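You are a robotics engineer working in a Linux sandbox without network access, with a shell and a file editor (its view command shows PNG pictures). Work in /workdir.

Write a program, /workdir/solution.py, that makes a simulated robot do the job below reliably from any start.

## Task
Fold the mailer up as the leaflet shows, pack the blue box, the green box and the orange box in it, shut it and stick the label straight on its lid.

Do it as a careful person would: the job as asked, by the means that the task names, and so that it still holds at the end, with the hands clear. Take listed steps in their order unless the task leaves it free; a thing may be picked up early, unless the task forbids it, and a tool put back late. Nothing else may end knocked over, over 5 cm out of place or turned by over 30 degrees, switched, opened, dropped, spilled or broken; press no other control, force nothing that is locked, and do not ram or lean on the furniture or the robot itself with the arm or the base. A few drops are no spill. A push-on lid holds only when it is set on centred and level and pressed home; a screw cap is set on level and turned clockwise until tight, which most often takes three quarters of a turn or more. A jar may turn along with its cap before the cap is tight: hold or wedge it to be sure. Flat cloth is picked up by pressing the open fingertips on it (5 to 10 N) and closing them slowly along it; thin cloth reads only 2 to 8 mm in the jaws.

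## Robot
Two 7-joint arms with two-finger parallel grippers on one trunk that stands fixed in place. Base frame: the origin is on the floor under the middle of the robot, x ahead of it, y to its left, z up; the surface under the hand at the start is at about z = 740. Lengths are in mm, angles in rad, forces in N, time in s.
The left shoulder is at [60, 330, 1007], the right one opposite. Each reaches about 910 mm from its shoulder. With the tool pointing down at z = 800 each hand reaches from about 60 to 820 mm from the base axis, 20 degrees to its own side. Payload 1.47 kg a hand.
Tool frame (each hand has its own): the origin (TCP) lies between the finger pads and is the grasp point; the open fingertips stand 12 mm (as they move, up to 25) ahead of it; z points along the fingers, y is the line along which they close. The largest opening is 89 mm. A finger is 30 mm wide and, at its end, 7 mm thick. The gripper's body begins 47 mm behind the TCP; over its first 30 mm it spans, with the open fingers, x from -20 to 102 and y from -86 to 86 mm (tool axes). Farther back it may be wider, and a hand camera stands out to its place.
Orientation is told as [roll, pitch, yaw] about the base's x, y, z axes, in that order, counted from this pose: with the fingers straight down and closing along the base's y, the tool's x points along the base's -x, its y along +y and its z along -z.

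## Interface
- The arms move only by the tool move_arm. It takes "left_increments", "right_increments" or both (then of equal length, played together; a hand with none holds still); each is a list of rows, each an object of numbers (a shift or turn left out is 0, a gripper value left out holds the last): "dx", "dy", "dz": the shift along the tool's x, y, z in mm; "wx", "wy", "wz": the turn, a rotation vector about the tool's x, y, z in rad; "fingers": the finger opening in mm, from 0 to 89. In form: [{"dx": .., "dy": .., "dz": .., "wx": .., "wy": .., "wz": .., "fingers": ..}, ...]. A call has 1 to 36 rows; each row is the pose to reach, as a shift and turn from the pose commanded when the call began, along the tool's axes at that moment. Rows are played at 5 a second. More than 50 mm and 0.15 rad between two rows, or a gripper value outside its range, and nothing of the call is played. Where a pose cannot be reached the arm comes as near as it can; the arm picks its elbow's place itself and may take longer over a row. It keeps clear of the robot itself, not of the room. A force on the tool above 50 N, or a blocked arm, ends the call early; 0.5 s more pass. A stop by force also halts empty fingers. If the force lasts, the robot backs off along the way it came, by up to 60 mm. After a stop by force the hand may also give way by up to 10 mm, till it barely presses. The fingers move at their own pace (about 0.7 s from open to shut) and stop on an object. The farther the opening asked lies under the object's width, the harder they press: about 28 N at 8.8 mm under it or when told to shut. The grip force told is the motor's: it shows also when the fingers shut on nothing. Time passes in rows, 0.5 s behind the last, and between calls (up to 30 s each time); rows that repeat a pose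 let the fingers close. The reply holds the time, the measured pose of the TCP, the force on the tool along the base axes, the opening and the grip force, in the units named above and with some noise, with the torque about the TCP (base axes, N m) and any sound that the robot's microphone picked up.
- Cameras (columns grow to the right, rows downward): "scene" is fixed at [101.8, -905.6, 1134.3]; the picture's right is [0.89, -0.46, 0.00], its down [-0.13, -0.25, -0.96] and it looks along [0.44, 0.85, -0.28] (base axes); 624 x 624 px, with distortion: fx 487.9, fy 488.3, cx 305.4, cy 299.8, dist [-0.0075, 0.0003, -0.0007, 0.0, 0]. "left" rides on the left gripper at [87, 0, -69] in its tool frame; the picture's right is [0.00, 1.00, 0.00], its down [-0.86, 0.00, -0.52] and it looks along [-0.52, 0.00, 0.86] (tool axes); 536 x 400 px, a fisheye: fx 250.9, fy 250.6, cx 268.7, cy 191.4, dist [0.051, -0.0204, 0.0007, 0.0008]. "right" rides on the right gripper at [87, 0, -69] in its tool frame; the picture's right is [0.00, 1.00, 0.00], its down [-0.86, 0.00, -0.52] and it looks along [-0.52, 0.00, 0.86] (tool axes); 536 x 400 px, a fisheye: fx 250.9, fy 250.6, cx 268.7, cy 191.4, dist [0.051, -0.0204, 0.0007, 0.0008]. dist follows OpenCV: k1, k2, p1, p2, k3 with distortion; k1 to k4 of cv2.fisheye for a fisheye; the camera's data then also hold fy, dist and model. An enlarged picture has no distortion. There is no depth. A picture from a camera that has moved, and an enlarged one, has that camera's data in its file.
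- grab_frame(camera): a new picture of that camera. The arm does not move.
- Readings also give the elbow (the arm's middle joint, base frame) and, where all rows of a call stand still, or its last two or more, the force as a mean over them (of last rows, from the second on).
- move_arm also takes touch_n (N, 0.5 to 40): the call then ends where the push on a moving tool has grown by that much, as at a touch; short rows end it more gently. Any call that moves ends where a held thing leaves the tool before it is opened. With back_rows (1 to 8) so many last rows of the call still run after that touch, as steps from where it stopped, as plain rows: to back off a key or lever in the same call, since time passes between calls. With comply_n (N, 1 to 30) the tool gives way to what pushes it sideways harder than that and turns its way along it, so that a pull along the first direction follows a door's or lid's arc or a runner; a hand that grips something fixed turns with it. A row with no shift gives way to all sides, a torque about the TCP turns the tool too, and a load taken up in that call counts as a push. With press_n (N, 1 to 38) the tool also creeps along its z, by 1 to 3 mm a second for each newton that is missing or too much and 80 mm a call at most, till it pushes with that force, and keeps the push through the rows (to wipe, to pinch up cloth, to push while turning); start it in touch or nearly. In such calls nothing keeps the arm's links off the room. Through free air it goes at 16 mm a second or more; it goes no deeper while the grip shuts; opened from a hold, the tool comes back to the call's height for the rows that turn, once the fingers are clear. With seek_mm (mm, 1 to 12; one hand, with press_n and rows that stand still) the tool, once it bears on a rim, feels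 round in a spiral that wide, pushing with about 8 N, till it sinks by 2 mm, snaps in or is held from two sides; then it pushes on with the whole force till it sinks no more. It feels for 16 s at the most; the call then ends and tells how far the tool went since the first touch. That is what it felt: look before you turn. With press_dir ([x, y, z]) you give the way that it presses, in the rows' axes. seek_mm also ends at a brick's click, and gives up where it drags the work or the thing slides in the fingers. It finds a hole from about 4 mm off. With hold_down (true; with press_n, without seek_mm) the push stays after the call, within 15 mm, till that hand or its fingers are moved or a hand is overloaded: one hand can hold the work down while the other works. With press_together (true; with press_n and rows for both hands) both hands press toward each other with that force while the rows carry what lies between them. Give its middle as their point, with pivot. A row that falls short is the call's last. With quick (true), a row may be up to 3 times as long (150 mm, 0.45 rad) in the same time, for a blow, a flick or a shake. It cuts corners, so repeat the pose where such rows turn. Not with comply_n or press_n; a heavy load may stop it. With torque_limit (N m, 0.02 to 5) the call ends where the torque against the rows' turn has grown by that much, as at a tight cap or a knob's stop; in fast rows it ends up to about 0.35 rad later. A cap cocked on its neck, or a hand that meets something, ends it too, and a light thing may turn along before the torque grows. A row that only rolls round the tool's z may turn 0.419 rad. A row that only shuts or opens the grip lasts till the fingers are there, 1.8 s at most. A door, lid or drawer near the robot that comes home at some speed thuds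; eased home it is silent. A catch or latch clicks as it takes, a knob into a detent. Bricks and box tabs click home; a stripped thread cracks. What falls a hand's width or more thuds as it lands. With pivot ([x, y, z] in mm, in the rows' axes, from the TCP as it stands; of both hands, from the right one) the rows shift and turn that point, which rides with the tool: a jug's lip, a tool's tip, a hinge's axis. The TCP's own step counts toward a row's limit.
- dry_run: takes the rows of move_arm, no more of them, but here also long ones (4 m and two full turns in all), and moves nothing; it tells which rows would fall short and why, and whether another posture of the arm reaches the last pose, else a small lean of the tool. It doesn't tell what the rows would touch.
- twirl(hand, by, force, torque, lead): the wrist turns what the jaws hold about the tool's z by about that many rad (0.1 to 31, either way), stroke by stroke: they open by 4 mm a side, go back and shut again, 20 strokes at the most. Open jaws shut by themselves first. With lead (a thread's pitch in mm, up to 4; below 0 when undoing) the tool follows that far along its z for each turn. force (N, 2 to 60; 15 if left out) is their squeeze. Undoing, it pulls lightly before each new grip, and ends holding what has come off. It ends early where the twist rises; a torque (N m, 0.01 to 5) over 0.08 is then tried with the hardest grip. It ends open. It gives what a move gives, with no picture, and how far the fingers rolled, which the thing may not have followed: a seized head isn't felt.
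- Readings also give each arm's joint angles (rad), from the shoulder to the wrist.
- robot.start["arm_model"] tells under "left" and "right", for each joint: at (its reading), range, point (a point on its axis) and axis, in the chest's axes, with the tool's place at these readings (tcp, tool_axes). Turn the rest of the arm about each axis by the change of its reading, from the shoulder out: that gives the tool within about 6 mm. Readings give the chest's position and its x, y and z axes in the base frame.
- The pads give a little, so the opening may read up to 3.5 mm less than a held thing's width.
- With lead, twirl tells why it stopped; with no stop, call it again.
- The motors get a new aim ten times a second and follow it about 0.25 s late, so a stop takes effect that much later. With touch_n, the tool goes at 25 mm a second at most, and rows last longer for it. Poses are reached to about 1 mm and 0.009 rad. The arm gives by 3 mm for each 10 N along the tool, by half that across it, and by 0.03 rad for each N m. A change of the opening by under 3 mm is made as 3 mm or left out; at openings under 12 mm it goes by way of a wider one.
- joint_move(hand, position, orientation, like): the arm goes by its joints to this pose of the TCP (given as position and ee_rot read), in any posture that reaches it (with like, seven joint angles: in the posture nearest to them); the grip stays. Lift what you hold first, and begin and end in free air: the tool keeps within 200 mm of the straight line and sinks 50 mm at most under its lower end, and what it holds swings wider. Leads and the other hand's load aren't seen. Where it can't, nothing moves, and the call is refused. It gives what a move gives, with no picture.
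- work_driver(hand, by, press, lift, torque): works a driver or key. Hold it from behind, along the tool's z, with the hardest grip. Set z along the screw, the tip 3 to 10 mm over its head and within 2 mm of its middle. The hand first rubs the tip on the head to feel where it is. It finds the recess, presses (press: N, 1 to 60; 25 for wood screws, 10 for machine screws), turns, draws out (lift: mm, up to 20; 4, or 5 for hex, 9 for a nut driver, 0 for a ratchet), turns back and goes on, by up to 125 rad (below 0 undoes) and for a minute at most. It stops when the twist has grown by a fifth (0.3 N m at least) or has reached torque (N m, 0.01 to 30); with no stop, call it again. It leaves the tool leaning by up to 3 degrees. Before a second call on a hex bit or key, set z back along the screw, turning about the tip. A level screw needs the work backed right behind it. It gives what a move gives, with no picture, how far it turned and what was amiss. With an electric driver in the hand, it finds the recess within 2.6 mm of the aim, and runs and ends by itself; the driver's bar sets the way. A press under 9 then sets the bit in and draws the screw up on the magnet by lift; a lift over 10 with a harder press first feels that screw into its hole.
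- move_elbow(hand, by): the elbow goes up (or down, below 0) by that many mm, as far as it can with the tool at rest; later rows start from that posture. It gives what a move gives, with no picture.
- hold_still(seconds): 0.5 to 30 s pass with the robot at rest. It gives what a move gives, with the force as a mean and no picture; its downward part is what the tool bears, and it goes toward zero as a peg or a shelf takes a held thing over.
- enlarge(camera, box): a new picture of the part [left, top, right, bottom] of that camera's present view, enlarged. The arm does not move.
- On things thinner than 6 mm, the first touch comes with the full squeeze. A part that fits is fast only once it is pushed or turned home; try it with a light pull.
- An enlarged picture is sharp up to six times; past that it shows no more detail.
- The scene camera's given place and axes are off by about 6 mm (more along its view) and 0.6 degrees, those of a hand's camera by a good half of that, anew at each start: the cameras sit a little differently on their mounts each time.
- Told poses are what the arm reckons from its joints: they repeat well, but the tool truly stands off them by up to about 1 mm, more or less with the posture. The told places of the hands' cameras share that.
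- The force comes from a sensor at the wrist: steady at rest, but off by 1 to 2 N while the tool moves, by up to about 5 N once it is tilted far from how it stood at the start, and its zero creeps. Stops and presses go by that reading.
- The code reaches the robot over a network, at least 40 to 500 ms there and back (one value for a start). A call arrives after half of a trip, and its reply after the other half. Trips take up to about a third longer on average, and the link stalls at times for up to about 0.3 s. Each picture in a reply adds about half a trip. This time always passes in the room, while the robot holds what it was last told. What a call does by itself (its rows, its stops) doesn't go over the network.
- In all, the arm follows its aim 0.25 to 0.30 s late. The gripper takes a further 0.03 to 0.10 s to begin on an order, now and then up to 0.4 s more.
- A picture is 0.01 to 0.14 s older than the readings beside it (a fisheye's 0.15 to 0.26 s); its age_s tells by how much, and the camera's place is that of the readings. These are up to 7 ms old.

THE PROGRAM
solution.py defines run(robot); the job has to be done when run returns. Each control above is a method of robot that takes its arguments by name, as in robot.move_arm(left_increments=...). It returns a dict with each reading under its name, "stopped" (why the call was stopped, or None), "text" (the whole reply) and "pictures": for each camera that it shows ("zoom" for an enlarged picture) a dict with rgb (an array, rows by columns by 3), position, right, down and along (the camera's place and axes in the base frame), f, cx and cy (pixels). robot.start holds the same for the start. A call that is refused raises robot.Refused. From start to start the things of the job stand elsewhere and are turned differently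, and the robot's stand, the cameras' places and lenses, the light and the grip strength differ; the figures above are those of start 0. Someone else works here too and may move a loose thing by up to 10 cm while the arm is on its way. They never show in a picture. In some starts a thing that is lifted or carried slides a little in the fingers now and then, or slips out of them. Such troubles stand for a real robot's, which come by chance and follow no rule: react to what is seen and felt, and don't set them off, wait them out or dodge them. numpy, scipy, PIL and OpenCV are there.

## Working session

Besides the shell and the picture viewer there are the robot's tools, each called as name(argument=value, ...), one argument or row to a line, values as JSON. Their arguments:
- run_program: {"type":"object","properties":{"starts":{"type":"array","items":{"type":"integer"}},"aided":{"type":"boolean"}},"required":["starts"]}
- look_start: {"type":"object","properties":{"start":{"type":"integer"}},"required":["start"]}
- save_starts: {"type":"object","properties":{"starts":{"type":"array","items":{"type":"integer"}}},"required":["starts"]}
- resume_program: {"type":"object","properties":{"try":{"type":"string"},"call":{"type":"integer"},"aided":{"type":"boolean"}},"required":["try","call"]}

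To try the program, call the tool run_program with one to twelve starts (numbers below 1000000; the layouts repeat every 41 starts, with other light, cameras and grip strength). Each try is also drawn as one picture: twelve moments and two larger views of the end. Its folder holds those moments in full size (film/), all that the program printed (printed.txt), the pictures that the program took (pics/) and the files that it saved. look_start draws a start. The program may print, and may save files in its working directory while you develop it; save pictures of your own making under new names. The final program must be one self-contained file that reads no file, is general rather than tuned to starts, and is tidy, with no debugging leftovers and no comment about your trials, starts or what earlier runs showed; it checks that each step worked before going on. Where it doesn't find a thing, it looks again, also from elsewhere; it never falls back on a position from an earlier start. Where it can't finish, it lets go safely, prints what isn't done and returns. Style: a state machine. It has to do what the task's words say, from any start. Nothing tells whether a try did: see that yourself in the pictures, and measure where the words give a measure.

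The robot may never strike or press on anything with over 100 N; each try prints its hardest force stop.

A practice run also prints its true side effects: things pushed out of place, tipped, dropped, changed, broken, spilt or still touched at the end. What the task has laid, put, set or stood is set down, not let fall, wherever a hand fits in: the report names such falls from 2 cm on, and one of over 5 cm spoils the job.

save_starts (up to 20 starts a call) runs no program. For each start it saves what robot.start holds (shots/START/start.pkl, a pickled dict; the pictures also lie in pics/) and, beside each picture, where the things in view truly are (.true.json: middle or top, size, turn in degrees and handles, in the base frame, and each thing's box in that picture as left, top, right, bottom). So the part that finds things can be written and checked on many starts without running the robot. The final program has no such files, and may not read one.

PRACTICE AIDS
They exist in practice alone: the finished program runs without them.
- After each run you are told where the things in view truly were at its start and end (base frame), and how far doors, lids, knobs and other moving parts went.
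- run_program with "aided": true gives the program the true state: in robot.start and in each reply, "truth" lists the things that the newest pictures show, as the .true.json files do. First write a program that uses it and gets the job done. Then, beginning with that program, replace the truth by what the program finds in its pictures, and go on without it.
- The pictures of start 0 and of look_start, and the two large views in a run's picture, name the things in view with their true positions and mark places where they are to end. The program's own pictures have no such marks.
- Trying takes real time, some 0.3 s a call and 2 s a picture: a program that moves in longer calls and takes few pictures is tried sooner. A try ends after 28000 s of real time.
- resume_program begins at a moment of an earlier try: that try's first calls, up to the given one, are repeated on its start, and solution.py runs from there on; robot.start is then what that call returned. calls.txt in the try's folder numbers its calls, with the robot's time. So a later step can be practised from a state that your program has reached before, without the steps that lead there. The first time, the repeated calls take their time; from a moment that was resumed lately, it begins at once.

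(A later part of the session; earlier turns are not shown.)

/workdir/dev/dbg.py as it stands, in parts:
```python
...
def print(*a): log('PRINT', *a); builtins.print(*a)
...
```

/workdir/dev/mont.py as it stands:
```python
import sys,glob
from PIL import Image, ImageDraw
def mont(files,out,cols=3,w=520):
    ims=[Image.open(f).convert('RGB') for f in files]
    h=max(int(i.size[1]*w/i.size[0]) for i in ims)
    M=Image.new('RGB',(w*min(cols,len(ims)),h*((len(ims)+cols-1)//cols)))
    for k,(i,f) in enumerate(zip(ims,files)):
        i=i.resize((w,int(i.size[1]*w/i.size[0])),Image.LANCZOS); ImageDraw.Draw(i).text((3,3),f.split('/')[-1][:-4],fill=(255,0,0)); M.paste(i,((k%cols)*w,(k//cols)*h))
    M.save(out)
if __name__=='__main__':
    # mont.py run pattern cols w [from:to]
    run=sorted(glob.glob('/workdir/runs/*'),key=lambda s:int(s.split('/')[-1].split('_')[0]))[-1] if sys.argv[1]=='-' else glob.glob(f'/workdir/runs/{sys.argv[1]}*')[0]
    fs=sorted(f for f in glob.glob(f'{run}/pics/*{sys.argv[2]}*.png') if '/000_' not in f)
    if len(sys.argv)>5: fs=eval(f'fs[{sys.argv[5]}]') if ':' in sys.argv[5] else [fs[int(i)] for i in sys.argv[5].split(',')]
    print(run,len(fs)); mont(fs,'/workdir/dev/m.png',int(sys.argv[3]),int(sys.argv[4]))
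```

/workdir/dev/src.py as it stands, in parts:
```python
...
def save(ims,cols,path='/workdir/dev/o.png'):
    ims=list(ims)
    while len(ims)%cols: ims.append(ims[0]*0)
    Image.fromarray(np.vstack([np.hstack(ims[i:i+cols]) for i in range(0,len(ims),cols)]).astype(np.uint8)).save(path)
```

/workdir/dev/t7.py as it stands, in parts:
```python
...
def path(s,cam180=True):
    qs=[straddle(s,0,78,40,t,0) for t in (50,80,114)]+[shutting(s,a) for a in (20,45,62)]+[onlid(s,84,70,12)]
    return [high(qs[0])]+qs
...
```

View /workdir/dev/m.png

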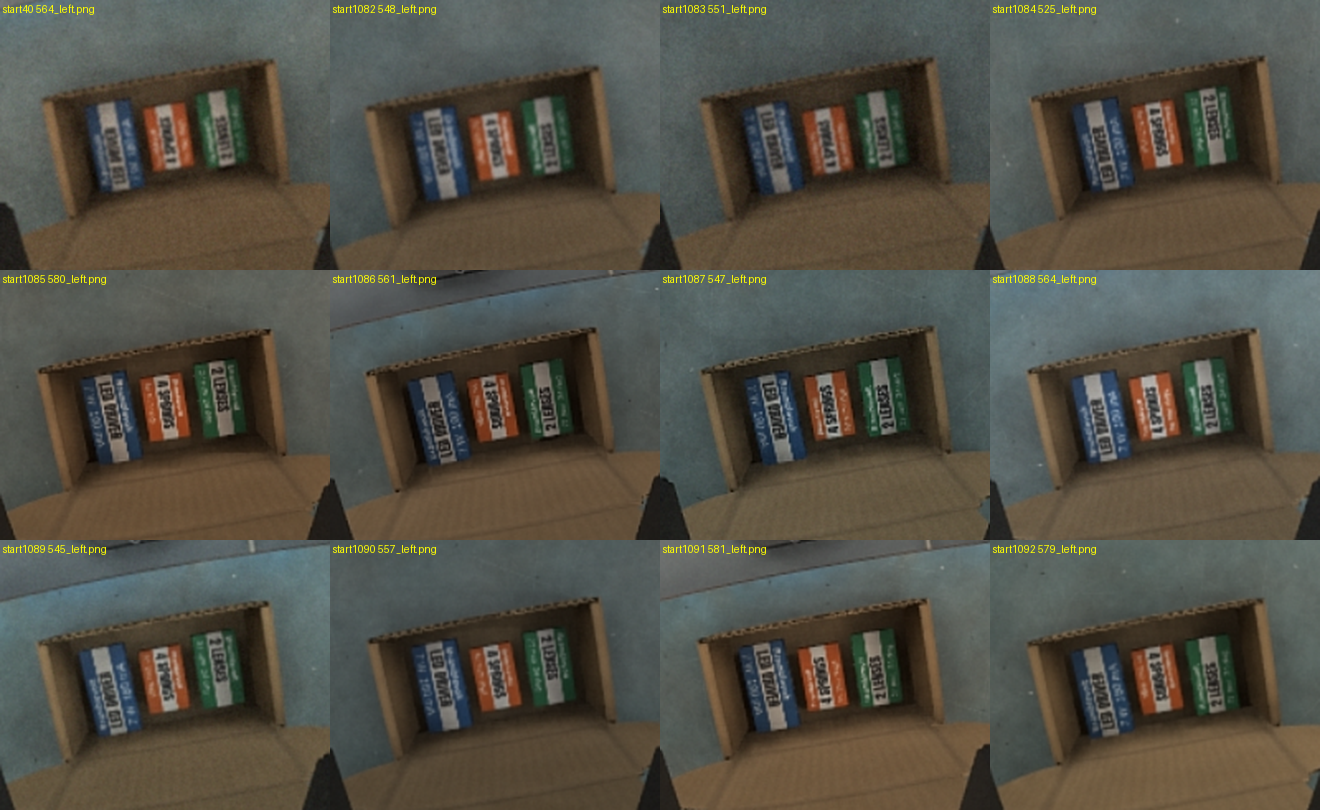

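```bash
cd /workdir; python - <<'E'
import sys,json
sys.path.insert(0,'dev')
from mont import mont
d='runs/080_start1086/pics/'
import glob
fs=sorted(glob.glob(d+'*.png'))
g=[l.split() for l in open('runs/080_start1086/calls.txt') if 'grab' in l]
for f,c in list(zip(fs[3:],g))[8:18]: print(f.split('/')[-1],c)
mont([f for f,c in zip(fs[3:],g) if 60<int(c[0])<125],'dev/m.png',3,420)
E
```

```text
045_left.png ['36', '73.3', 's', 'grab_frame']
049_left.png ['39', '76.5', 's', 'grab_frame']
066_left.png ['52', '101.7', 's', 'grab_frame']
069_left.png ['55', '105.1', 's', 'grab_frame']
086_left.png ['68', '131.1', 's', 'grab_frame']
093_right.png ['74', '148.9', 's', 'grab_frame']
117_left.png ['94', '185.9', 's', 'grab_frame']
126_right.png ['100', '204.3', 's', 'grab_frame']
153_right.png ['123', '263.1', 's', 'grab_frame']
159_left.png ['128', '273.0', 's', 'grab_frame']
```

View /workdir/dev/m.png

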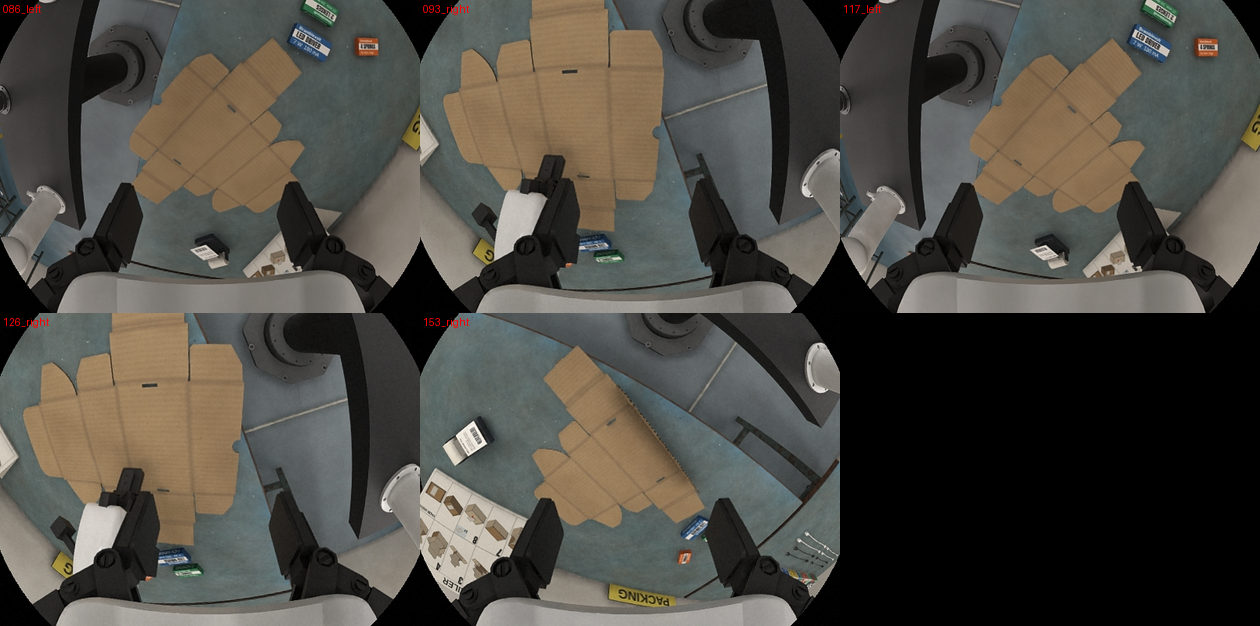

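run_program(
  starts=[1093,1094,1095,1096,1097,1098,1099,1100,1101,1102,1103,1104],
)

```text
start 1093: the program ran to its end; ended at 1431 s after 658 calls; force stops 0; side effects: none; picture: runs/081_start1093/film.png
truly, at the start (base frame, mm): mailer middle [518.0, 43.0, 741.0], turned -96.0 degrees; blue box middle [406.0, 435.0, 748.0], turned -158.0 degrees; mailer inside top [522.0, 43.0, 743.0], turned -96.0 degrees; green box middle [290.0, 376.0, 748.0], turned 144.0 degrees; orange box middle [289.0, 239.0, 748.0], turned 17.0 degrees; label middle [254.0, -280.0, 800.0], turned -107.0 degrees; mailer right front ear middle [421.0, -60.0, 741.0], turned to -0.0 degrees (shut 90.0, open 0.0); mailer right outer wall middle [504.0, -85.0, 741.0], turned to -0.0 degrees (shut 90.0, open 0.0); mailer right wall top middle [500.0, -124.0, 741.0], turned to -0.0 degrees (shut 90.0, open 0.0); mailer right inner wall middle [496.0, -162.0, 741.0], turned to -0.0 degrees (shut 90.0, open 0.0); mailer front wall middle [432.0, 52.0, 741.0], turned to 0.0 degrees (shut 90.0, open 0.0); mailer left inner wall middle [540.0, 248.0, 741.0], turned to -0.0 degrees (shut 90.0, open 0.0); mailer right back ear middle [591.0, -78.0, 741.0], turned to 0.0 degrees (shut 90.0, open 0.0); mailer left wall top middle [536.0, 210.0, 741.0], turned to -0.0 degrees (shut 90.0, open 0.0); mailer back wall middle [605.0, 34.0, 741.0], turned to -0.0 degrees (shut 90.0, open 0.0); mailer left outer wall middle [532.0, 171.0, 741.0], turned to -0.0 degrees (shut 90.0, open 0.0)
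truly, at the end (base frame, mm): label middle [457.0, 10.0, 812.0], turned -90.0 degrees; label feeder middle [301.0, -294.0, 775.0], turned -107.0 degrees; mailer leaflet middle [670.0, -340.0, 873.0], turned -84.0 degrees; mailer left wall top middle [458.0, 121.0, 812.0], turned to 90.9 degrees (shut 90.0, open 0.0)
truly, parts that move: mailer right front ear turns from 90 (shut) to 0 (open) degrees: -0 at the start, -7.3 to 160.2 on the way, 89.5 at the end; mailer right outer wall turns from 90 (shut) to 0 (open) degrees: -0 at the start, -0 to 90.4 on the way, 89.6 at the end; mailer right wall top turns from 90 (shut) to 0 (open) degrees: -0 at the start, -0 to 93.9 on the way, 92.6 at the end; mailer right inner wall turns from 90 (shut) to 0 (open) degrees: -0 at the start, -0 to 109.7 on the way, 86.9 at the end; mailer front wall turns from 90 (shut) to 0 (open) degrees: 0 at the start, 0 to 138.6 on the way, 89.3 at the end; mailer left inner wall turns from 90 (shut) to 0 (open) degrees: -0 at the start, -0 to 108.9 on the way, 88.5 at the end; mailer right back ear turns from 90 (shut) to 0 (open) degrees: 0 at the start, 0 to 167.2 on the way, 89.5 at the end; mailer left wall top turns from 90 (shut) to 0 (open) degrees: -0 at the start, -0 to 94 on the way, 90.9 at the end

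start 1094: the program ran to its end; ended at 1423 s after 661 calls; force stops 0; side effects: none; picture: runs/081_start1094/film.png
truly, at the start (base frame, mm): mailer middle [549.0, -107.0, 741.0], turned -45.0 degrees; blue box middle [388.0, 170.0, 748.0], turned 90.0 degrees; mailer inside top [552.0, -104.0, 743.0], turned -45.0 degrees; green box middle [683.0, 242.0, 748.0], turned 12.0 degrees; orange box middle [589.0, 251.0, 748.0], turned 172.0 degrees; label middle [484.0, -440.0, 800.0], turned -90.0 degrees; mailer front wall middle [487.0, -168.0, 741.0], turned to 0.0 degrees (shut 90.0, open 0.0); mailer left front ear middle [409.0, -87.0, 741.0], turned to -0.0 degrees (shut 90.0, open 0.0); mailer right front ear middle [567.0, -247.0, 741.0], turned to -0.0 degrees (shut 90.0, open 0.0); mailer left outer wall middle [458.0, -15.0, 741.0], turned to -0.0 degrees (shut 90.0, open 0.0); mailer left wall top middle [431.0, 12.0, 741.0], turned to -0.0 degrees (shut 90.0, open 0.0); mailer right outer wall middle [640.0, -199.0, 741.0], turned to -0.0 degrees (shut 90.0, open 0.0); label feeder middle [532.0, -440.0, 775.0], turned -90.0 degrees; mailer left inner wall middle [404.0, 39.0, 741.0], turned to -0.0 degrees (shut 90.0, open 0.0); mailer right wall top middle [667.0, -226.0, 741.0], turned to -0.0 degrees (shut 90.0, open 0.0); mailer back wall middle [611.0, -46.0, 741.0], turned to -0.0 degrees (shut 90.0, open 0.0)
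truly, at the end (base frame, mm): label middle [460.0, 4.0, 812.0], turned -90.0 degrees; label feeder middle [532.0, -440.0, 775.0], turned -90.0 degrees; mailer left wall top middle [460.0, 115.0, 812.0], turned to 90.7 degrees (shut 90.0, open 0.0)
truly, parts that move: mailer front wall turns from 90 (shut) to 0 (open) degrees: 0 at the start, 0 to 138.3 on the way, 89.3 at the end; mailer left front ear turns from 90 (shut) to 0 (open) degrees: -0 at the start, -6.6 to 161.4 on the way, 89.5 at the end; mailer right front ear turns from 90 (shut) to 0 (open) degrees: -0 at the start, -6.6 to 156 on the way, 89.5 at the end; mailer left outer wall turns from 90 (shut) to 0 (open) degrees: -0 at the start, -0 to 90.3 on the way, 89.6 at the end; mailer left wall top turns from 90 (shut) to 0 (open) degrees: -0 at the start, -0 to 93.4 on the way, 90.7 at the end; mailer right outer wall turns from 90 (shut) to 0 (open) degrees: -0 at the start, -0 to 90.6 on the way, 89.6 at the end; mailer left inner wall turns from 90 (shut) to 0 (open) degrees: -0 at the start, -0 to 109.8 on the way, 88.7 at the end; mailer right wall top turns from 90 (shut) to 0 (open) degrees: -0 at the start, -0 to 92.6 on the way, 90.9 at the end

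start 1095: the program ran to its end; ended at 1588 s after 662 calls; force stops 0; side effects: none; picture: runs/081_start1095/film.png
truly, at the start (base frame, mm): mailer middle [604.0, 1.0, 741.0], turned 175.0 degrees; blue box middle [455.0, 197.0, 748.0], turned -48.0 degrees; mailer inside top [604.0, -2.0, 743.0], turned 175.0 degrees; green box middle [567.0, 251.0, 748.0], turned -166.0 degrees; orange box middle [391.0, 299.0, 748.0], turned -12.0 degrees; label middle [365.0, -305.0, 800.0], turned -93.0 degrees; mailer right lid wing middle [481.0, -160.0, 741.0], turned to 0.0 degrees (shut 90.0, open 0.0); mailer right back ear middle [484.0, -74.0, 741.0], turned to 0.0 degrees (shut 90.0, open 0.0); mailer right front ear middle [499.0, 97.0, 741.0], turned to -0.0 degrees (shut 90.0, open 0.0); label feeder middle [413.0, -308.0, 775.0], turned -93.0 degrees; mailer right outer wall middle [475.0, 13.0, 741.0], turned to -0.0 degrees (shut 90.0, open 0.0); mailer right wall top middle [437.0, 16.0, 741.0], turned to -0.0 degrees (shut 90.0, open 0.0); mailer lid middle [589.0, -170.0, 741.0], turned to -0.0 degrees (shut 90.0, open 0.0); mailer right inner wall middle [399.0, 20.0, 741.0], turned to -0.0 degrees (shut 90.0, open 0.0); mailer back wall middle [596.0, -85.0, 741.0], turned to -0.0 degrees (shut 90.0, open 0.0); mailer tuck flap middle [581.0, -252.0, 741.0], turned to -0.0 degrees (shut 90.0, open 0.0)
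truly, at the end (base frame, mm): label middle [460.0, 8.0, 812.0], turned -90.0 degrees; label feeder middle [413.0, -308.0, 775.0], turned -93.0 degrees; mailer left wall top middle [460.0, 118.0, 813.0], turned to 87.6 degrees (shut 90.0, open 0.0)
truly, parts that move: mailer right lid wing turns from 90 (shut) to 0 (open) degrees: 0 at the start, 0 to 165.3 on the way, 92.6 at the end; mailer right back ear turns from 90 (shut) to 0 (open) degrees: 0 at the start, 0 to 168.4 on the way, 89.9 at the end; mailer right front ear turns from 90 (shut) to 0 (open) degrees: -0 at the start, -6.8 to 162.9 on the way, 89.5 at the end; mailer right outer wall turns from 90 (shut) to 0 (open) degrees: -0 at the start, -0 to 90.5 on the way, 89.6 at the end; mailer right wall top turns from 90 (shut) to 0 (open) degrees: -0 at the start, -0 to 89.8 on the way, 88.3 at the end; mailer lid turns from 90 (shut) to 0 (open) degrees: -0 at the start, -3.8 to 91.5 on the way, 91.5 at the end; mailer right inner wall turns from 90 (shut) to 0 (open) degrees: -0 at the start, -0 to 110.2 on the way, 91.2 at the end; mailer back wall turns from 90 (shut) to 0 (open) degrees: -0 at the start, -0.1 to 91.1 on the way, 91.1 at the end

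start 1096: the program ran to its end; ended at 1448 s after 660 calls; force stops 0; side effects: none; picture: runs/081_start1096/film.png
truly, at the start (base frame, mm): mailer middle [457.0, 5.0, 741.0], turned -180.0 degrees; blue box middle [492.0, 349.0, 748.0], turned 75.0 degrees; mailer inside top [457.0, 1.0, 743.0], turned -180.0 degrees; green box middle [324.0, 176.0, 748.0], turned 155.0 degrees; orange box middle [508.0, 227.0, 748.0], turned 48.0 degrees; label middle [384.0, -340.0, 800.0], turned -90.0 degrees; mailer front wall middle [457.0, 92.0, 741.0], turned to 0.0 degrees (shut 90.0, open 0.0); mailer right lid wing middle [349.0, -167.0, 741.0], turned to 0.0 degrees (shut 90.0, open 0.0); mailer left front ear middle [570.0, 91.0, 741.0], turned to -0.0 degrees (shut 90.0, open 0.0); mailer right back ear middle [344.0, -81.0, 741.0], turned to 0.0 degrees (shut 90.0, open 0.0); mailer lid middle [457.0, -168.0, 741.0], turned to -0.0 degrees (shut 90.0, open 0.0); mailer back wall middle [457.0, -82.0, 741.0], turned to -0.0 degrees (shut 90.0, open 0.0); mailer right front ear middle [344.0, 90.0, 741.0], turned to -0.0 degrees (shut 90.0, open 0.0); mailer tuck flap middle [457.0, -249.0, 741.0], turned to -0.0 degrees (shut 90.0, open 0.0); mailer right outer wall middle [328.0, 5.0, 741.0], turned to -0.0 degrees (shut 90.0, open 0.0); mailer right wall top middle [289.0, 5.0, 741.0], turned to -0.0 degrees (shut 90.0, open 0.0)
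truly, at the end (base frame, mm): label middle [458.0, 13.0, 812.0], turned -91.0 degrees; label feeder middle [432.0, -340.0, 775.0], turned -90.0 degrees; mailer left wall top middle [458.0, 122.0, 813.0], turned to 89.9 degrees (shut 90.0, open 0.0)
truly, parts that move: mailer front wall turns from 90 (shut) to 0 (open) degrees: 0 at the start, 0 to 138.7 on the way, 89.3 at the end; mailer right lid wing turns from 90 (shut) to 0 (open) degrees: 0 at the start, 0 to 167.4 on the way, 93.3 at the end; mailer left front ear turns from 90 (shut) to 0 (open) degrees: -0 at the start, -7.4 to 159.3 on the way, 89.5 at the end; mailer right back ear turns from 90 (shut) to 0 (open) degrees: 0 at the start, 0 to 166.1 on the way, 89.5 at the end; mailer lid turns from 90 (shut) to 0 (open) degrees: -0 at the start, -4 to 91.5 on the way, 91.5 at the end; mailer back wall turns from 90 (shut) to 0 (open) degrees: -0 at the start, -0.1 to 91.1 on the way, 91.1 at the end; mailer right front ear turns from 90 (shut) to 0 (open) degrees: -0 at the start, -7.4 to 157.6 on the way, 89.5 at the end; mailer tuck flap turns from 90 (shut) to 0 (open) degrees: -0 at the start, -35.8 to 115.6 on the way, 88.1 at the end

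start 1097: the program ran to its end; ended at 1587 s after 662 calls; force stops 0; side effects: none; picture: runs/081_start1097/film.png
truly, at the start (base frame, mm): mailer middle [507.0, -55.0, 741.0], turned 170.0 degrees; blue box middle [304.0, 164.0, 748.0], turned -172.0 degrees; mailer inside top [507.0, -59.0, 743.0], turned 170.0 degrees; green box middle [509.0, 313.0, 748.0], turned -90.0 degrees; orange box middle [531.0, 134.0, 748.0], turned -88.0 degrees; label middle [268.0, -369.0, 800.0], turned -72.0 degrees; mailer right front ear middle [410.0, 49.0, 741.0], turned to -0.0 degrees (shut 90.0, open 0.0); mailer front wall middle [522.0, 31.0, 741.0], turned to 0.0 degrees (shut 90.0, open 0.0); mailer right lid wing middle [372.0, -206.0, 741.0], turned to 0.0 degrees (shut 90.0, open 0.0); mailer lid middle [478.0, -225.0, 741.0], turned to -0.0 degrees (shut 90.0, open 0.0); mailer right back ear middle [382.0, -120.0, 741.0], turned to 0.0 degrees (shut 90.0, open 0.0); mailer back wall middle [493.0, -141.0, 741.0], turned to -0.0 degrees (shut 90.0, open 0.0); mailer tuck flap middle [465.0, -305.0, 741.0], turned to -0.0 degrees (shut 90.0, open 0.0); label feeder middle [314.0, -354.0, 775.0], turned -72.0 degrees; mailer right outer wall middle [380.0, -33.0, 741.0], turned to -0.0 degrees (shut 90.0, open 0.0); mailer left lid wing middle [585.0, -242.0, 741.0], turned to 0.0 degrees (shut 90.0, open 0.0)
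truly, at the end (base frame, mm): mailer middle [462.0, 30.0, 741.0], turned -90.0 degrees; label middle [461.0, 9.0, 812.0], turned -90.0 degrees; label feeder middle [314.0, -354.0, 775.0], turned -72.0 degrees; mailer left wall top middle [461.0, 120.0, 813.0], turned to 90.0 degrees (shut 90.0, open 0.0)
truly, parts that move: mailer right front ear turns from 90 (shut) to 0 (open) degrees: -0 at the start, -8.5 to 159 on the way, 89.5 at the end; mailer front wall turns from 90 (shut) to 0 (open) degrees: 0 at the start, 0 to 139.2 on the way, 89.3 at the end; mailer right lid wing turns from 90 (shut) to 0 (open) degrees: 0 at the start, 0 to 167.9 on the way, 94.5 at the end; mailer lid turns from 90 (shut) to 0 (open) degrees: -0 at the start, -4.1 to 91.5 on the way, 91.5 at the end; mailer right back ear turns from 90 (shut) to 0 (open) degrees: 0 at the start, 0 to 165.7 on the way, 89.5 at the end; mailer back wall turns from 90 (shut) to 0 (open) degrees: -0 at the start, -0.1 to 91.1 on the way, 91.1 at the end; mailer tuck flap turns from 90 (shut) to 0 (open) degrees: -0 at the start, -36.2 to 116.3 on the way, 88.1 at the end; mailer right outer wall turns from 90 (shut) to 0 (open) degrees: -0 at the start, -0 to 90.4 on the way, 89.6 at the end

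start 1098: the program ran to its end; ended at 1446 s after 668 calls; force stops 0; side effects: none; picture: runs/081_start1098/film.png
truly, at the start (base frame, mm): mailer middle [549.0, -23.0, 741.0], turned -63.0 degrees; blue box middle [645.0, 281.0, 748.0], turned 117.0 degrees; mailer inside top [553.0, -21.0, 743.0], turned -63.0 degrees; green box middle [344.0, 53.0, 748.0], turned 63.0 degrees; orange box middle [360.0, 294.0, 748.0], turned 121.0 degrees; label middle [412.0, -359.0, 800.0], turned -93.0 degrees; mailer front wall middle [472.0, -62.0, 741.0], turned to 0.0 degrees (shut 90.0, open 0.0); mailer right front ear middle [523.0, -162.0, 741.0], turned to -0.0 degrees (shut 90.0, open 0.0); mailer left front ear middle [422.0, 39.0, 741.0], turned to -0.0 degrees (shut 90.0, open 0.0); mailer right outer wall middle [607.0, -138.0, 741.0], turned to -0.0 degrees (shut 90.0, open 0.0); mailer right wall top middle [625.0, -173.0, 741.0], turned to -0.0 degrees (shut 90.0, open 0.0); mailer left outer wall middle [491.0, 92.0, 741.0], turned to -0.0 degrees (shut 90.0, open 0.0); mailer right inner wall middle [642.0, -207.0, 741.0], turned to -0.0 degrees (shut 90.0, open 0.0); mailer back wall middle [627.0, 16.0, 741.0], turned to -0.0 degrees (shut 90.0, open 0.0); label feeder middle [460.0, -362.0, 775.0], turned -93.0 degrees; mailer right back ear middle [676.0, -85.0, 741.0], turned to 0.0 degrees (shut 90.0, open 0.0)
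truly, at the end (base frame, mm): label middle [457.0, 10.0, 812.0], turned -91.0 degrees; label feeder middle [460.0, -362.0, 775.0], turned -93.0 degrees; mailer left wall top middle [459.0, 120.0, 813.0], turned to 89.6 degrees (shut 90.0, open 0.0)
truly, parts that move: mailer front wall turns from 90 (shut) to 0 (open) degrees: 0 at the start, 0 to 139.2 on the way, 89.3 at the end; mailer right front ear turns from 90 (shut) to 0 (open) degrees: -0 at the start, -8.5 to 158.6 on the way, 89.5 at the end; mailer left front ear turns from 90 (shut) to 0 (open) degrees: -0 at the start, -8.5 to 159.7 on the way, 89.5 at the end; mailer right outer wall turns from 90 (shut) to 0 (open) degrees: -0 at the start, -0 to 90.4 on the way, 89.6 at the end; mailer right wall top turns from 90 (shut) to 0 (open) degrees: -0 at the start, -0 to 91.7 on the way, 90.5 at the end; mailer left outer wall turns from 90 (shut) to 0 (open) degrees: -0 at the start, -0 to 90.3 on the way, 89.6 at the end; mailer right inner wall turns from 90 (shut) to 0 (open) degrees: -0 at the start, -0 to 110.4 on the way, 88.9 at the end; mailer back wall turns from 90 (shut) to 0 (open) degrees: -0 at the start, -0.1 to 91.1 on the way, 91.1 at the end

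start 1099: the program ran to its end; ended at 1419 s after 684 calls; force stops 0; side effects: none; picture: runs/081_start1099/film.png
truly, at the start (base frame, mm): mailer middle [470.0, -177.0, 741.0], turned -47.0 degrees; blue box middle [578.0, 205.0, 748.0], turned -61.0 degrees; mailer inside top [473.0, -174.0, 743.0], turned -47.0 degrees; green box middle [410.0, 358.0, 748.0], turned 58.0 degrees; orange box middle [468.0, 179.0, 748.0], turned -13.0 degrees; label middle [368.0, -401.0, 800.0], turned -115.0 degrees; mailer right outer wall middle [559.0, -270.0, 741.0], turned to -0.0 degrees (shut 90.0, open 0.0); mailer right wall top middle [586.0, -298.0, 741.0], turned to -0.0 degrees (shut 90.0, open 0.0); mailer right front ear middle [486.0, -317.0, 741.0], turned to -0.0 degrees (shut 90.0, open 0.0); mailer right back ear middle [610.0, -200.0, 741.0], turned to 0.0 degrees (shut 90.0, open 0.0); mailer front wall middle [407.0, -236.0, 741.0], turned to 0.0 degrees (shut 90.0, open 0.0); mailer right inner wall middle [612.0, -326.0, 741.0], turned to -0.0 degrees (shut 90.0, open 0.0); mailer back wall middle [534.0, -117.0, 741.0], turned to -0.0 degrees (shut 90.0, open 0.0); mailer right lid wing middle [669.0, -137.0, 741.0], turned to 0.0 degrees (shut 90.0, open 0.0); label feeder middle [412.0, -421.0, 775.0], turned -115.0 degrees; mailer lid middle [596.0, -58.0, 741.0], turned to -0.0 degrees (shut 90.0, open 0.0)
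truly, at the end (base frame, mm): mailer middle [458.0, 27.0, 741.0], turned -90.0 degrees; label middle [459.0, 6.0, 812.0], turned -90.0 degrees; label feeder middle [412.0, -421.0, 775.0], turned -115.0 degrees; mailer left wall top middle [458.0, 117.0, 813.0], turned to 89.8 degrees (shut 90.0, open 0.0)
truly, parts that move: mailer right outer wall turns from 90 (shut) to 0 (open) degrees: -0 at the start, -0 to 90.4 on the way, 89.6 at the end; mailer right wall top turns from 90 (shut) to 0 (open) degrees: -0 at the start, -0 to 93 on the way, 91.2 at the end; mailer right front ear turns from 90 (shut) to 0 (open) degrees: -0 at the start, -8.9 to 162.1 on the way, 89.5 at the end; mailer right back ear turns from 90 (shut) to 0 (open) degrees: 0 at the start, 0 to 165.9 on the way, 89.5 at the end; mailer front wall turns from 90 (shut) to 0 (open) degrees: 0 at the start, 0 to 139.4 on the way, 89.3 at the end; mailer right inner wall turns from 90 (shut) to 0 (open) degrees: -0 at the start, -0 to 111.2 on the way, 88.3 at the end; mailer back wall turns from 90 (shut) to 0 (open) degrees: -0 at the start, -0.1 to 91.1 on the way, 91.1 at the end; mailer right lid wing turns from 90 (shut) to 0 (open) degrees: 0 at the start, 0 to 167.7 on the way, 93.5 at the end
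Trying to make room: the fingers have missed the blue box.

start 1100: the program ran to its end; ended at 1379 s after 660 calls; force stops 0; side effects: none; picture: runs/081_start1100/film.png
truly, at the start (base frame, mm): mailer middle [345.0, -142.0, 741.0], turned -101.0 degrees; blue box middle [398.0, 222.0, 748.0], turned -37.0 degrees; mailer inside top [349.0, -143.0, 743.0], turned -101.0 degrees; green box middle [508.0, 75.0, 748.0], turned -166.0 degrees; orange box middle [627.0, 263.0, 748.0], turned -43.0 degrees; label middle [390.0, -419.0, 800.0], turned -123.0 degrees; mailer right back ear middle [407.0, -269.0, 741.0], turned to 0.0 degrees (shut 90.0, open 0.0); mailer back wall middle [431.0, -159.0, 741.0], turned to -0.0 degrees (shut 90.0, open 0.0); mailer right outer wall middle [320.0, -269.0, 741.0], turned to -0.0 degrees (shut 90.0, open 0.0); mailer right lid wing middle [493.0, -281.0, 741.0], turned to 0.0 degrees (shut 90.0, open 0.0); mailer right wall top middle [313.0, -307.0, 741.0], turned to -0.0 degrees (shut 90.0, open 0.0); mailer lid middle [514.0, -175.0, 741.0], turned to -0.0 degrees (shut 90.0, open 0.0); mailer right inner wall middle [306.0, -344.0, 741.0], turned to -0.0 degrees (shut 90.0, open 0.0); mailer left inner wall middle [385.0, 59.0, 741.0], turned to -0.0 degrees (shut 90.0, open 0.0); mailer right front ear middle [240.0, -237.0, 741.0], turned to -0.0 degrees (shut 90.0, open 0.0); mailer left wall top middle [377.0, 22.0, 741.0], turned to -0.0 degrees (shut 90.0, open 0.0)
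truly, at the end (base frame, mm): label middle [456.0, 11.0, 812.0], turned -91.0 degrees; label feeder middle [431.0, -445.0, 775.0], turned -123.0 degrees; mailer leaflet middle [653.0, -499.0, 873.0], turned -87.0 degrees; mailer left wall top middle [458.0, 121.0, 813.0], turned to 88.7 degrees (shut 90.0, open 0.0)
truly, parts that move: mailer right back ear turns from 90 (shut) to 0 (open) degrees: 0 at the start, 0 to 166.8 on the way, 89.5 at the end; mailer back wall turns from 90 (shut) to 0 (open) degrees: -0 at the start, -0.1 to 91.1 on the way, 91.1 at the end; mailer right outer wall turns from 90 (shut) to 0 (open) degrees: -0 at the start, -0 to 90.4 on the way, 89.6 at the end; mailer right lid wing turns from 90 (shut) to 0 (open) degrees: 0 at the start, 0 to 168.5 on the way, 93.8 at the end; mailer right wall top turns from 90 (shut) to 0 (open) degrees: -0 at the start, -0 to 91.1 on the way, 90.1 at the end; mailer lid turns from 90 (shut) to 0 (open) degrees: -0 at the start, -3.9 to 91.5 on the way, 91.5 at the end; mailer right inner wall turns from 90 (shut) to 0 (open) degrees: -0 at the start, -0 to 110.7 on the way, 89.3 at the end; mailer left inner wall turns from 90 (shut) to 0 (open) degrees: -0 at the start, -0 to 110.2 on the way, 90.8 at the end

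start 1101: the program ran to its end; ended at 1466 s after 668 calls; force stops 0; side effects: none; picture: runs/081_start1101/film.png
truly, at the start (base frame, mm): mailer middle [450.0, -102.0, 741.0], turned -95.0 degrees; blue box middle [602.0, 192.0, 748.0], turned 128.0 degrees; mailer inside top [454.0, -103.0, 743.0], turned -95.0 degrees; green box middle [546.0, 394.0, 748.0], turned -85.0 degrees; orange box middle [361.0, 298.0, 748.0], turned 57.0 degrees; label middle [617.0, -434.0, 800.0], turned -63.0 degrees; mailer front wall middle [363.0, -95.0, 741.0], turned to 0.0 degrees (shut 90.0, open 0.0); mailer right outer wall middle [439.0, -231.0, 741.0], turned to -0.0 degrees (shut 90.0, open 0.0); mailer back wall middle [537.0, -110.0, 741.0], turned to -0.0 degrees (shut 90.0, open 0.0); mailer right front ear middle [355.0, -207.0, 741.0], turned to -0.0 degrees (shut 90.0, open 0.0); mailer right back ear middle [525.0, -222.0, 741.0], turned to 0.0 degrees (shut 90.0, open 0.0); mailer right wall top middle [435.0, -270.0, 741.0], turned to -0.0 degrees (shut 90.0, open 0.0); mailer left outer wall middle [461.0, 26.0, 741.0], turned to -0.0 degrees (shut 90.0, open 0.0); mailer right inner wall middle [432.0, -307.0, 741.0], turned to -0.0 degrees (shut 90.0, open 0.0); mailer left front ear middle [374.0, 17.0, 741.0], turned to -0.0 degrees (shut 90.0, open 0.0); mailer left back ear middle [544.0, 3.0, 741.0], turned to 0.0 degrees (shut 90.0, open 0.0)
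truly, at the end (base frame, mm): label middle [457.0, 13.0, 812.0], turned -91.0 degrees; mailer left wall top middle [459.0, 122.0, 813.0], turned to 90.0 degrees (shut 90.0, open 0.0)
truly, parts that move: mailer front wall turns from 90 (shut) to 0 (open) degrees: 0 at the start, 0 to 138.5 on the way, 89.3 at the end; mailer right outer wall turns from 90 (shut) to 0 (open) degrees: -0 at the start, -0 to 90.4 on the way, 89.6 at the end; mailer back wall turns from 90 (shut) to 0 (open) degrees: -0 at the start, -0.1 to 91.1 on the way, 91.1 at the end; mailer right front ear turns from 90 (shut) to 0 (open) degrees: -0 at the start, -7.1 to 161.1 on the way, 89.5 at the end; mailer right back ear turns from 90 (shut) to 0 (open) degrees: 0 at the start, 0 to 166.4 on the way, 89.5 at the end; mailer right wall top turns from 90 (shut) to 0 (open) degrees: -0 at the start, -0 to 93.2 on the way, 92.2 at the end; mailer left outer wall turns from 90 (shut) to 0 (open) degrees: -0 at the start, -0 to 90.3 on the way, 89.6 at the end; mailer right inner wall turns from 90 (shut) to 0 (open) degrees: -0 at the start, -0 to 109.5 on the way, 87.2 at the end

start 1102: the program ran to its end; ended at 1643 s after 664 calls; force stops 0; side effects: none; picture: runs/081_start1102/film.png
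truly, at the start (base frame, mm): mailer middle [585.0, -248.0, 741.0], turned 45.0 degrees; blue box middle [689.0, 151.0, 748.0], turned 88.0 degrees; mailer inside top [582.0, -246.0, 743.0], turned 45.0 degrees; green box middle [580.0, 241.0, 748.0], turned 154.0 degrees; orange box middle [485.0, 51.0, 748.0], turned 16.0 degrees; label middle [520.0, -445.0, 800.0], turned -108.0 degrees; mailer left back ear middle [445.0, -268.0, 741.0], turned to 0.0 degrees (shut 90.0, open 0.0); mailer left wall top middle [466.0, -368.0, 741.0], turned to -0.0 degrees (shut 90.0, open 0.0); mailer left outer wall middle [494.0, -340.0, 741.0], turned to -0.0 degrees (shut 90.0, open 0.0); mailer left inner wall middle [440.0, -394.0, 741.0], turned to -0.0 degrees (shut 90.0, open 0.0); mailer left lid wing middle [387.0, -204.0, 741.0], turned to 0.0 degrees (shut 90.0, open 0.0); mailer left front ear middle [566.0, -389.0, 741.0], turned to -0.0 degrees (shut 90.0, open 0.0); mailer back wall middle [523.0, -187.0, 741.0], turned to -0.0 degrees (shut 90.0, open 0.0); label feeder middle [566.0, -460.0, 775.0], turned -108.0 degrees; mailer lid middle [462.0, -127.0, 741.0], turned to -0.0 degrees (shut 90.0, open 0.0); mailer tuck flap middle [404.0, -69.0, 741.0], turned to -0.0 degrees (shut 90.0, open 0.0)
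truly, at the end (base frame, mm): mailer middle [459.0, 29.0, 741.0], turned -90.0 degrees; label middle [457.0, 8.0, 812.0], turned -90.0 degrees; label feeder middle [566.0, -460.0, 775.0], turned -108.0 degrees; mailer left wall top middle [459.0, 119.0, 813.0], turned to 89.8 degrees (shut 90.0, open 0.0)
truly, parts that move: mailer left back ear turns from 90 (shut) to 0 (open) degrees: 0 at the start, 0 to 165.6 on the way, 89.5 at the end; mailer left wall top turns from 90 (shut) to 0 (open) degrees: -0 at the start, -0 to 93 on the way, 89.8 at the end; mailer left outer wall turns from 90 (shut) to 0 (open) degrees: -0 at the start, -0 to 90.3 on the way, 89.6 at the end; mailer left inner wall turns from 90 (shut) to 0 (open) degrees: -0 at the start, -0 to 109.5 on the way, 89.6 at the end; mailer left lid wing turns from 90 (shut) to 0 (open) degrees: 0 at the start, 0 to 166.4 on the way, 93.5 at the end; mailer left front ear turns from 90 (shut) to 0 (open) degrees: -0 at the start, -5.6 to 160.1 on the way, 89.5 at the end; mailer back wall turns from 90 (shut) to 0 (open) degrees: -0 at the start, -0.6 to 91.1 on the way, 91.1 at the end; mailer lid turns from 90 (shut) to 0 (open) degrees: -0 at the start, -4.2 to 91.5 on the way, 91.5 at the end

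start 1103: the program ran to its end; ended at 1544 s after 655 calls; force stops 0; side effects: none; picture: runs/081_start1103/film.png
truly, at the start (base frame, mm): mailer middle [450.0, 59.0, 741.0], turned -104.0 degrees; blue box middle [406.0, 349.0, 748.0], turned -68.0 degrees; mailer inside top [454.0, 58.0, 743.0], turned -104.0 degrees; green box middle [530.0, 344.0, 748.0], turned 32.0 degrees; orange box middle [718.0, 190.0, 748.0], turned -42.0 degrees; label middle [567.0, -165.0, 800.0], turned -94.0 degrees; mailer right wall top middle [411.0, -105.0, 741.0], turned to -0.0 degrees (shut 90.0, open 0.0); mailer right inner wall middle [402.0, -141.0, 741.0], turned to -0.0 degrees (shut 90.0, open 0.0); mailer right outer wall middle [420.0, -67.0, 741.0], turned to -0.0 degrees (shut 90.0, open 0.0); mailer right back ear middle [507.0, -71.0, 741.0], turned to 0.0 degrees (shut 90.0, open 0.0); mailer right front ear middle [340.0, -31.0, 741.0], turned to -0.0 degrees (shut 90.0, open 0.0); label feeder middle [615.0, -169.0, 775.0], turned -94.0 degrees; mailer right lid wing middle [592.0, -87.0, 741.0], turned to 0.0 degrees (shut 90.0, open 0.0); mailer back wall middle [535.0, 38.0, 741.0], turned to -0.0 degrees (shut 90.0, open 0.0); mailer front wall middle [366.0, 79.0, 741.0], turned to 0.0 degrees (shut 90.0, open 0.0); mailer lid middle [618.0, 18.0, 741.0], turned to -0.0 degrees (shut 90.0, open 0.0)
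truly, at the end (base frame, mm): label middle [457.0, 43.0, 812.0], turned -91.0 degrees; mailer left wall top middle [459.0, 152.0, 813.0], turned to 88.3 degrees (shut 90.0, open 0.0); mailer left outer wall middle [459.0, 156.0, 777.0], turned to 89.6 degrees (shut 90.0, open 0.0); mailer left inner wall middle [459.0, 149.0, 778.0], turned to 91.1 degrees (shut 90.0, open 0.0)
truly, parts that move: mailer right wall top turns from 90 (shut) to 0 (open) degrees: -0 at the start, -0 to 93.2 on the way, 92.1 at the end; mailer right inner wall turns from 90 (shut) to 0 (open) degrees: -0 at the start, -0 to 109.9 on the way, 87.3 at the end; mailer right outer wall turns from 90 (shut) to 0 (open) degrees: -0 at the start, -0 to 90.4 on the way, 89.6 at the end; mailer right back ear turns from 90 (shut) to 0 (open) degrees: 0 at the start, 0 to 167.6 on the way, 89.5 at the end; mailer right front ear turns from 90 (shut) to 0 (open) degrees: -0 at the start, -9.7 to 161.2 on the way, 89.5 at the end; mailer right lid wing turns from 90 (shut) to 0 (open) degrees: 0 at the start, 0 to 168.1 on the way, 94.1 at the end; mailer back wall turns from 90 (shut) to 0 (open) degrees: -0 at the start, -0.1 to 91.1 on the way, 91.1 at the end; mailer front wall turns from 90 (shut) to 0 (open) degrees: 0 at the start, 0 to 139.8 on the way, 89.3 at the end

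start 1104: the program ran to its end; ended at 1507 s after 670 calls; force stops 0; side effects: none; picture: runs/081_start1104/film.png
truly, at the start (base frame, mm): mailer middle [464.0, -34.0, 741.0], turned -50.0 degrees; blue box middle [453.0, 292.0, 748.0], turned 109.0 degrees; mailer inside top [467.0, -32.0, 743.0], turned -50.0 degrees; green box middle [579.0, 244.0, 748.0], turned 21.0 degrees; orange box middle [314.0, 209.0, 748.0], turned 148.0 degrees; label middle [422.0, -353.0, 800.0], turned -124.0 degrees; mailer right front ear middle [471.0, -176.0, 741.0], turned to -0.0 degrees (shut 90.0, open 0.0); mailer front wall middle [398.0, -90.0, 741.0], turned to 0.0 degrees (shut 90.0, open 0.0); mailer right outer wall middle [547.0, -133.0, 741.0], turned to -0.0 degrees (shut 90.0, open 0.0); mailer right wall top middle [572.0, -163.0, 741.0], turned to -0.0 degrees (shut 90.0, open 0.0); mailer left back ear middle [458.0, 107.0, 741.0], turned to 0.0 degrees (shut 90.0, open 0.0); mailer left lid wing middle [527.0, 159.0, 741.0], turned to 0.0 degrees (shut 90.0, open 0.0); mailer left inner wall middle [332.0, 123.0, 741.0], turned to -0.0 degrees (shut 90.0, open 0.0); mailer left wall top middle [357.0, 94.0, 741.0], turned to -0.0 degrees (shut 90.0, open 0.0); mailer right inner wall middle [596.0, -192.0, 741.0], turned to -0.0 degrees (shut 90.0, open 0.0); mailer left outer wall middle [382.0, 65.0, 741.0], turned to -0.0 degrees (shut 90.0, open 0.0)
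truly, at the end (base frame, mm): label middle [461.0, 10.0, 812.0], turned -90.0 degrees; label feeder middle [463.0, -380.0, 775.0], turned -124.0 degrees; mailer left wall top middle [459.0, 121.0, 813.0], turned to 87.8 degrees (shut 90.0, open 0.0)
truly, parts that move: mailer right front ear turns from 90 (shut) to 0 (open) degrees: -0 at the start, -9.1 to 159.9 on the way, 89.5 at the end; mailer front wall turns from 90 (shut) to 0 (open) degrees: 0 at the start, 0 to 139.5 on the way, 89.3 at the end; mailer right outer wall turns from 90 (shut) to 0 (open) degrees: -0 at the start, -0 to 90.4 on the way, 89.6 at the end; mailer right wall top turns from 90 (shut) to 0 (open) degrees: -0 at the start, -0.1 to 91.8 on the way, 90.2 at the end; mailer left back ear turns from 90 (shut) to 0 (open) degrees: 0 at the start, 0 to 167.1 on the way, 89.5 at the end; mailer left lid wing turns from 90 (shut) to 0 (open) degrees: 0 at the start, 0 to 167 on the way, 93.4 at the end; mailer left inner wall turns from 90 (shut) to 0 (open) degrees: -0 at the start, -0 to 109.8 on the way, 91.7 at the end; mailer left wall top turns from 90 (shut) to 0 (open) degrees: -0 at the start, -0 to 91.3 on the way, 87.8 at the end
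```

```bash
cd /workdir; cat > dev/ends.py <<'E'
import glob,sys
from PIL import Image, ImageDraw
ds=sorted(glob.glob(f'/workdir/runs/{sys.argv[1]}_start*'),key=lambda d:int(d.split('start')[1]))
w,h=220,190
W=Image.new('RGB',(6*w,((len(ds)+2)//3)*h))
for i,d in enumerate(ds):
    ps=sorted(glob.glob(d+'/pics/*.png'))
    runs=[];cur=[]
    for p in ps:
        if p.endswith('left.png'): cur.append(p)
        else:
            if cur: runs.append(cur)
            cur=[]
    for k,p in enumerate((max(runs[-8:],key=len)[-1],ps[-1])):
        im=Image.open(p).convert('RGB').crop((168,95,378,276)).resize((w,h),Image.LANCZOS)
        ImageDraw.Draw(im).text((3,3),d.split('_')[-1],fill=(255,255,0))
        W.paste(im,(((i%3)*2+k)*w,(i//3)*h))
W.save('/workdir/dev/m.png')
E
python dev/ends.py 081
```

```text
(no output)
```

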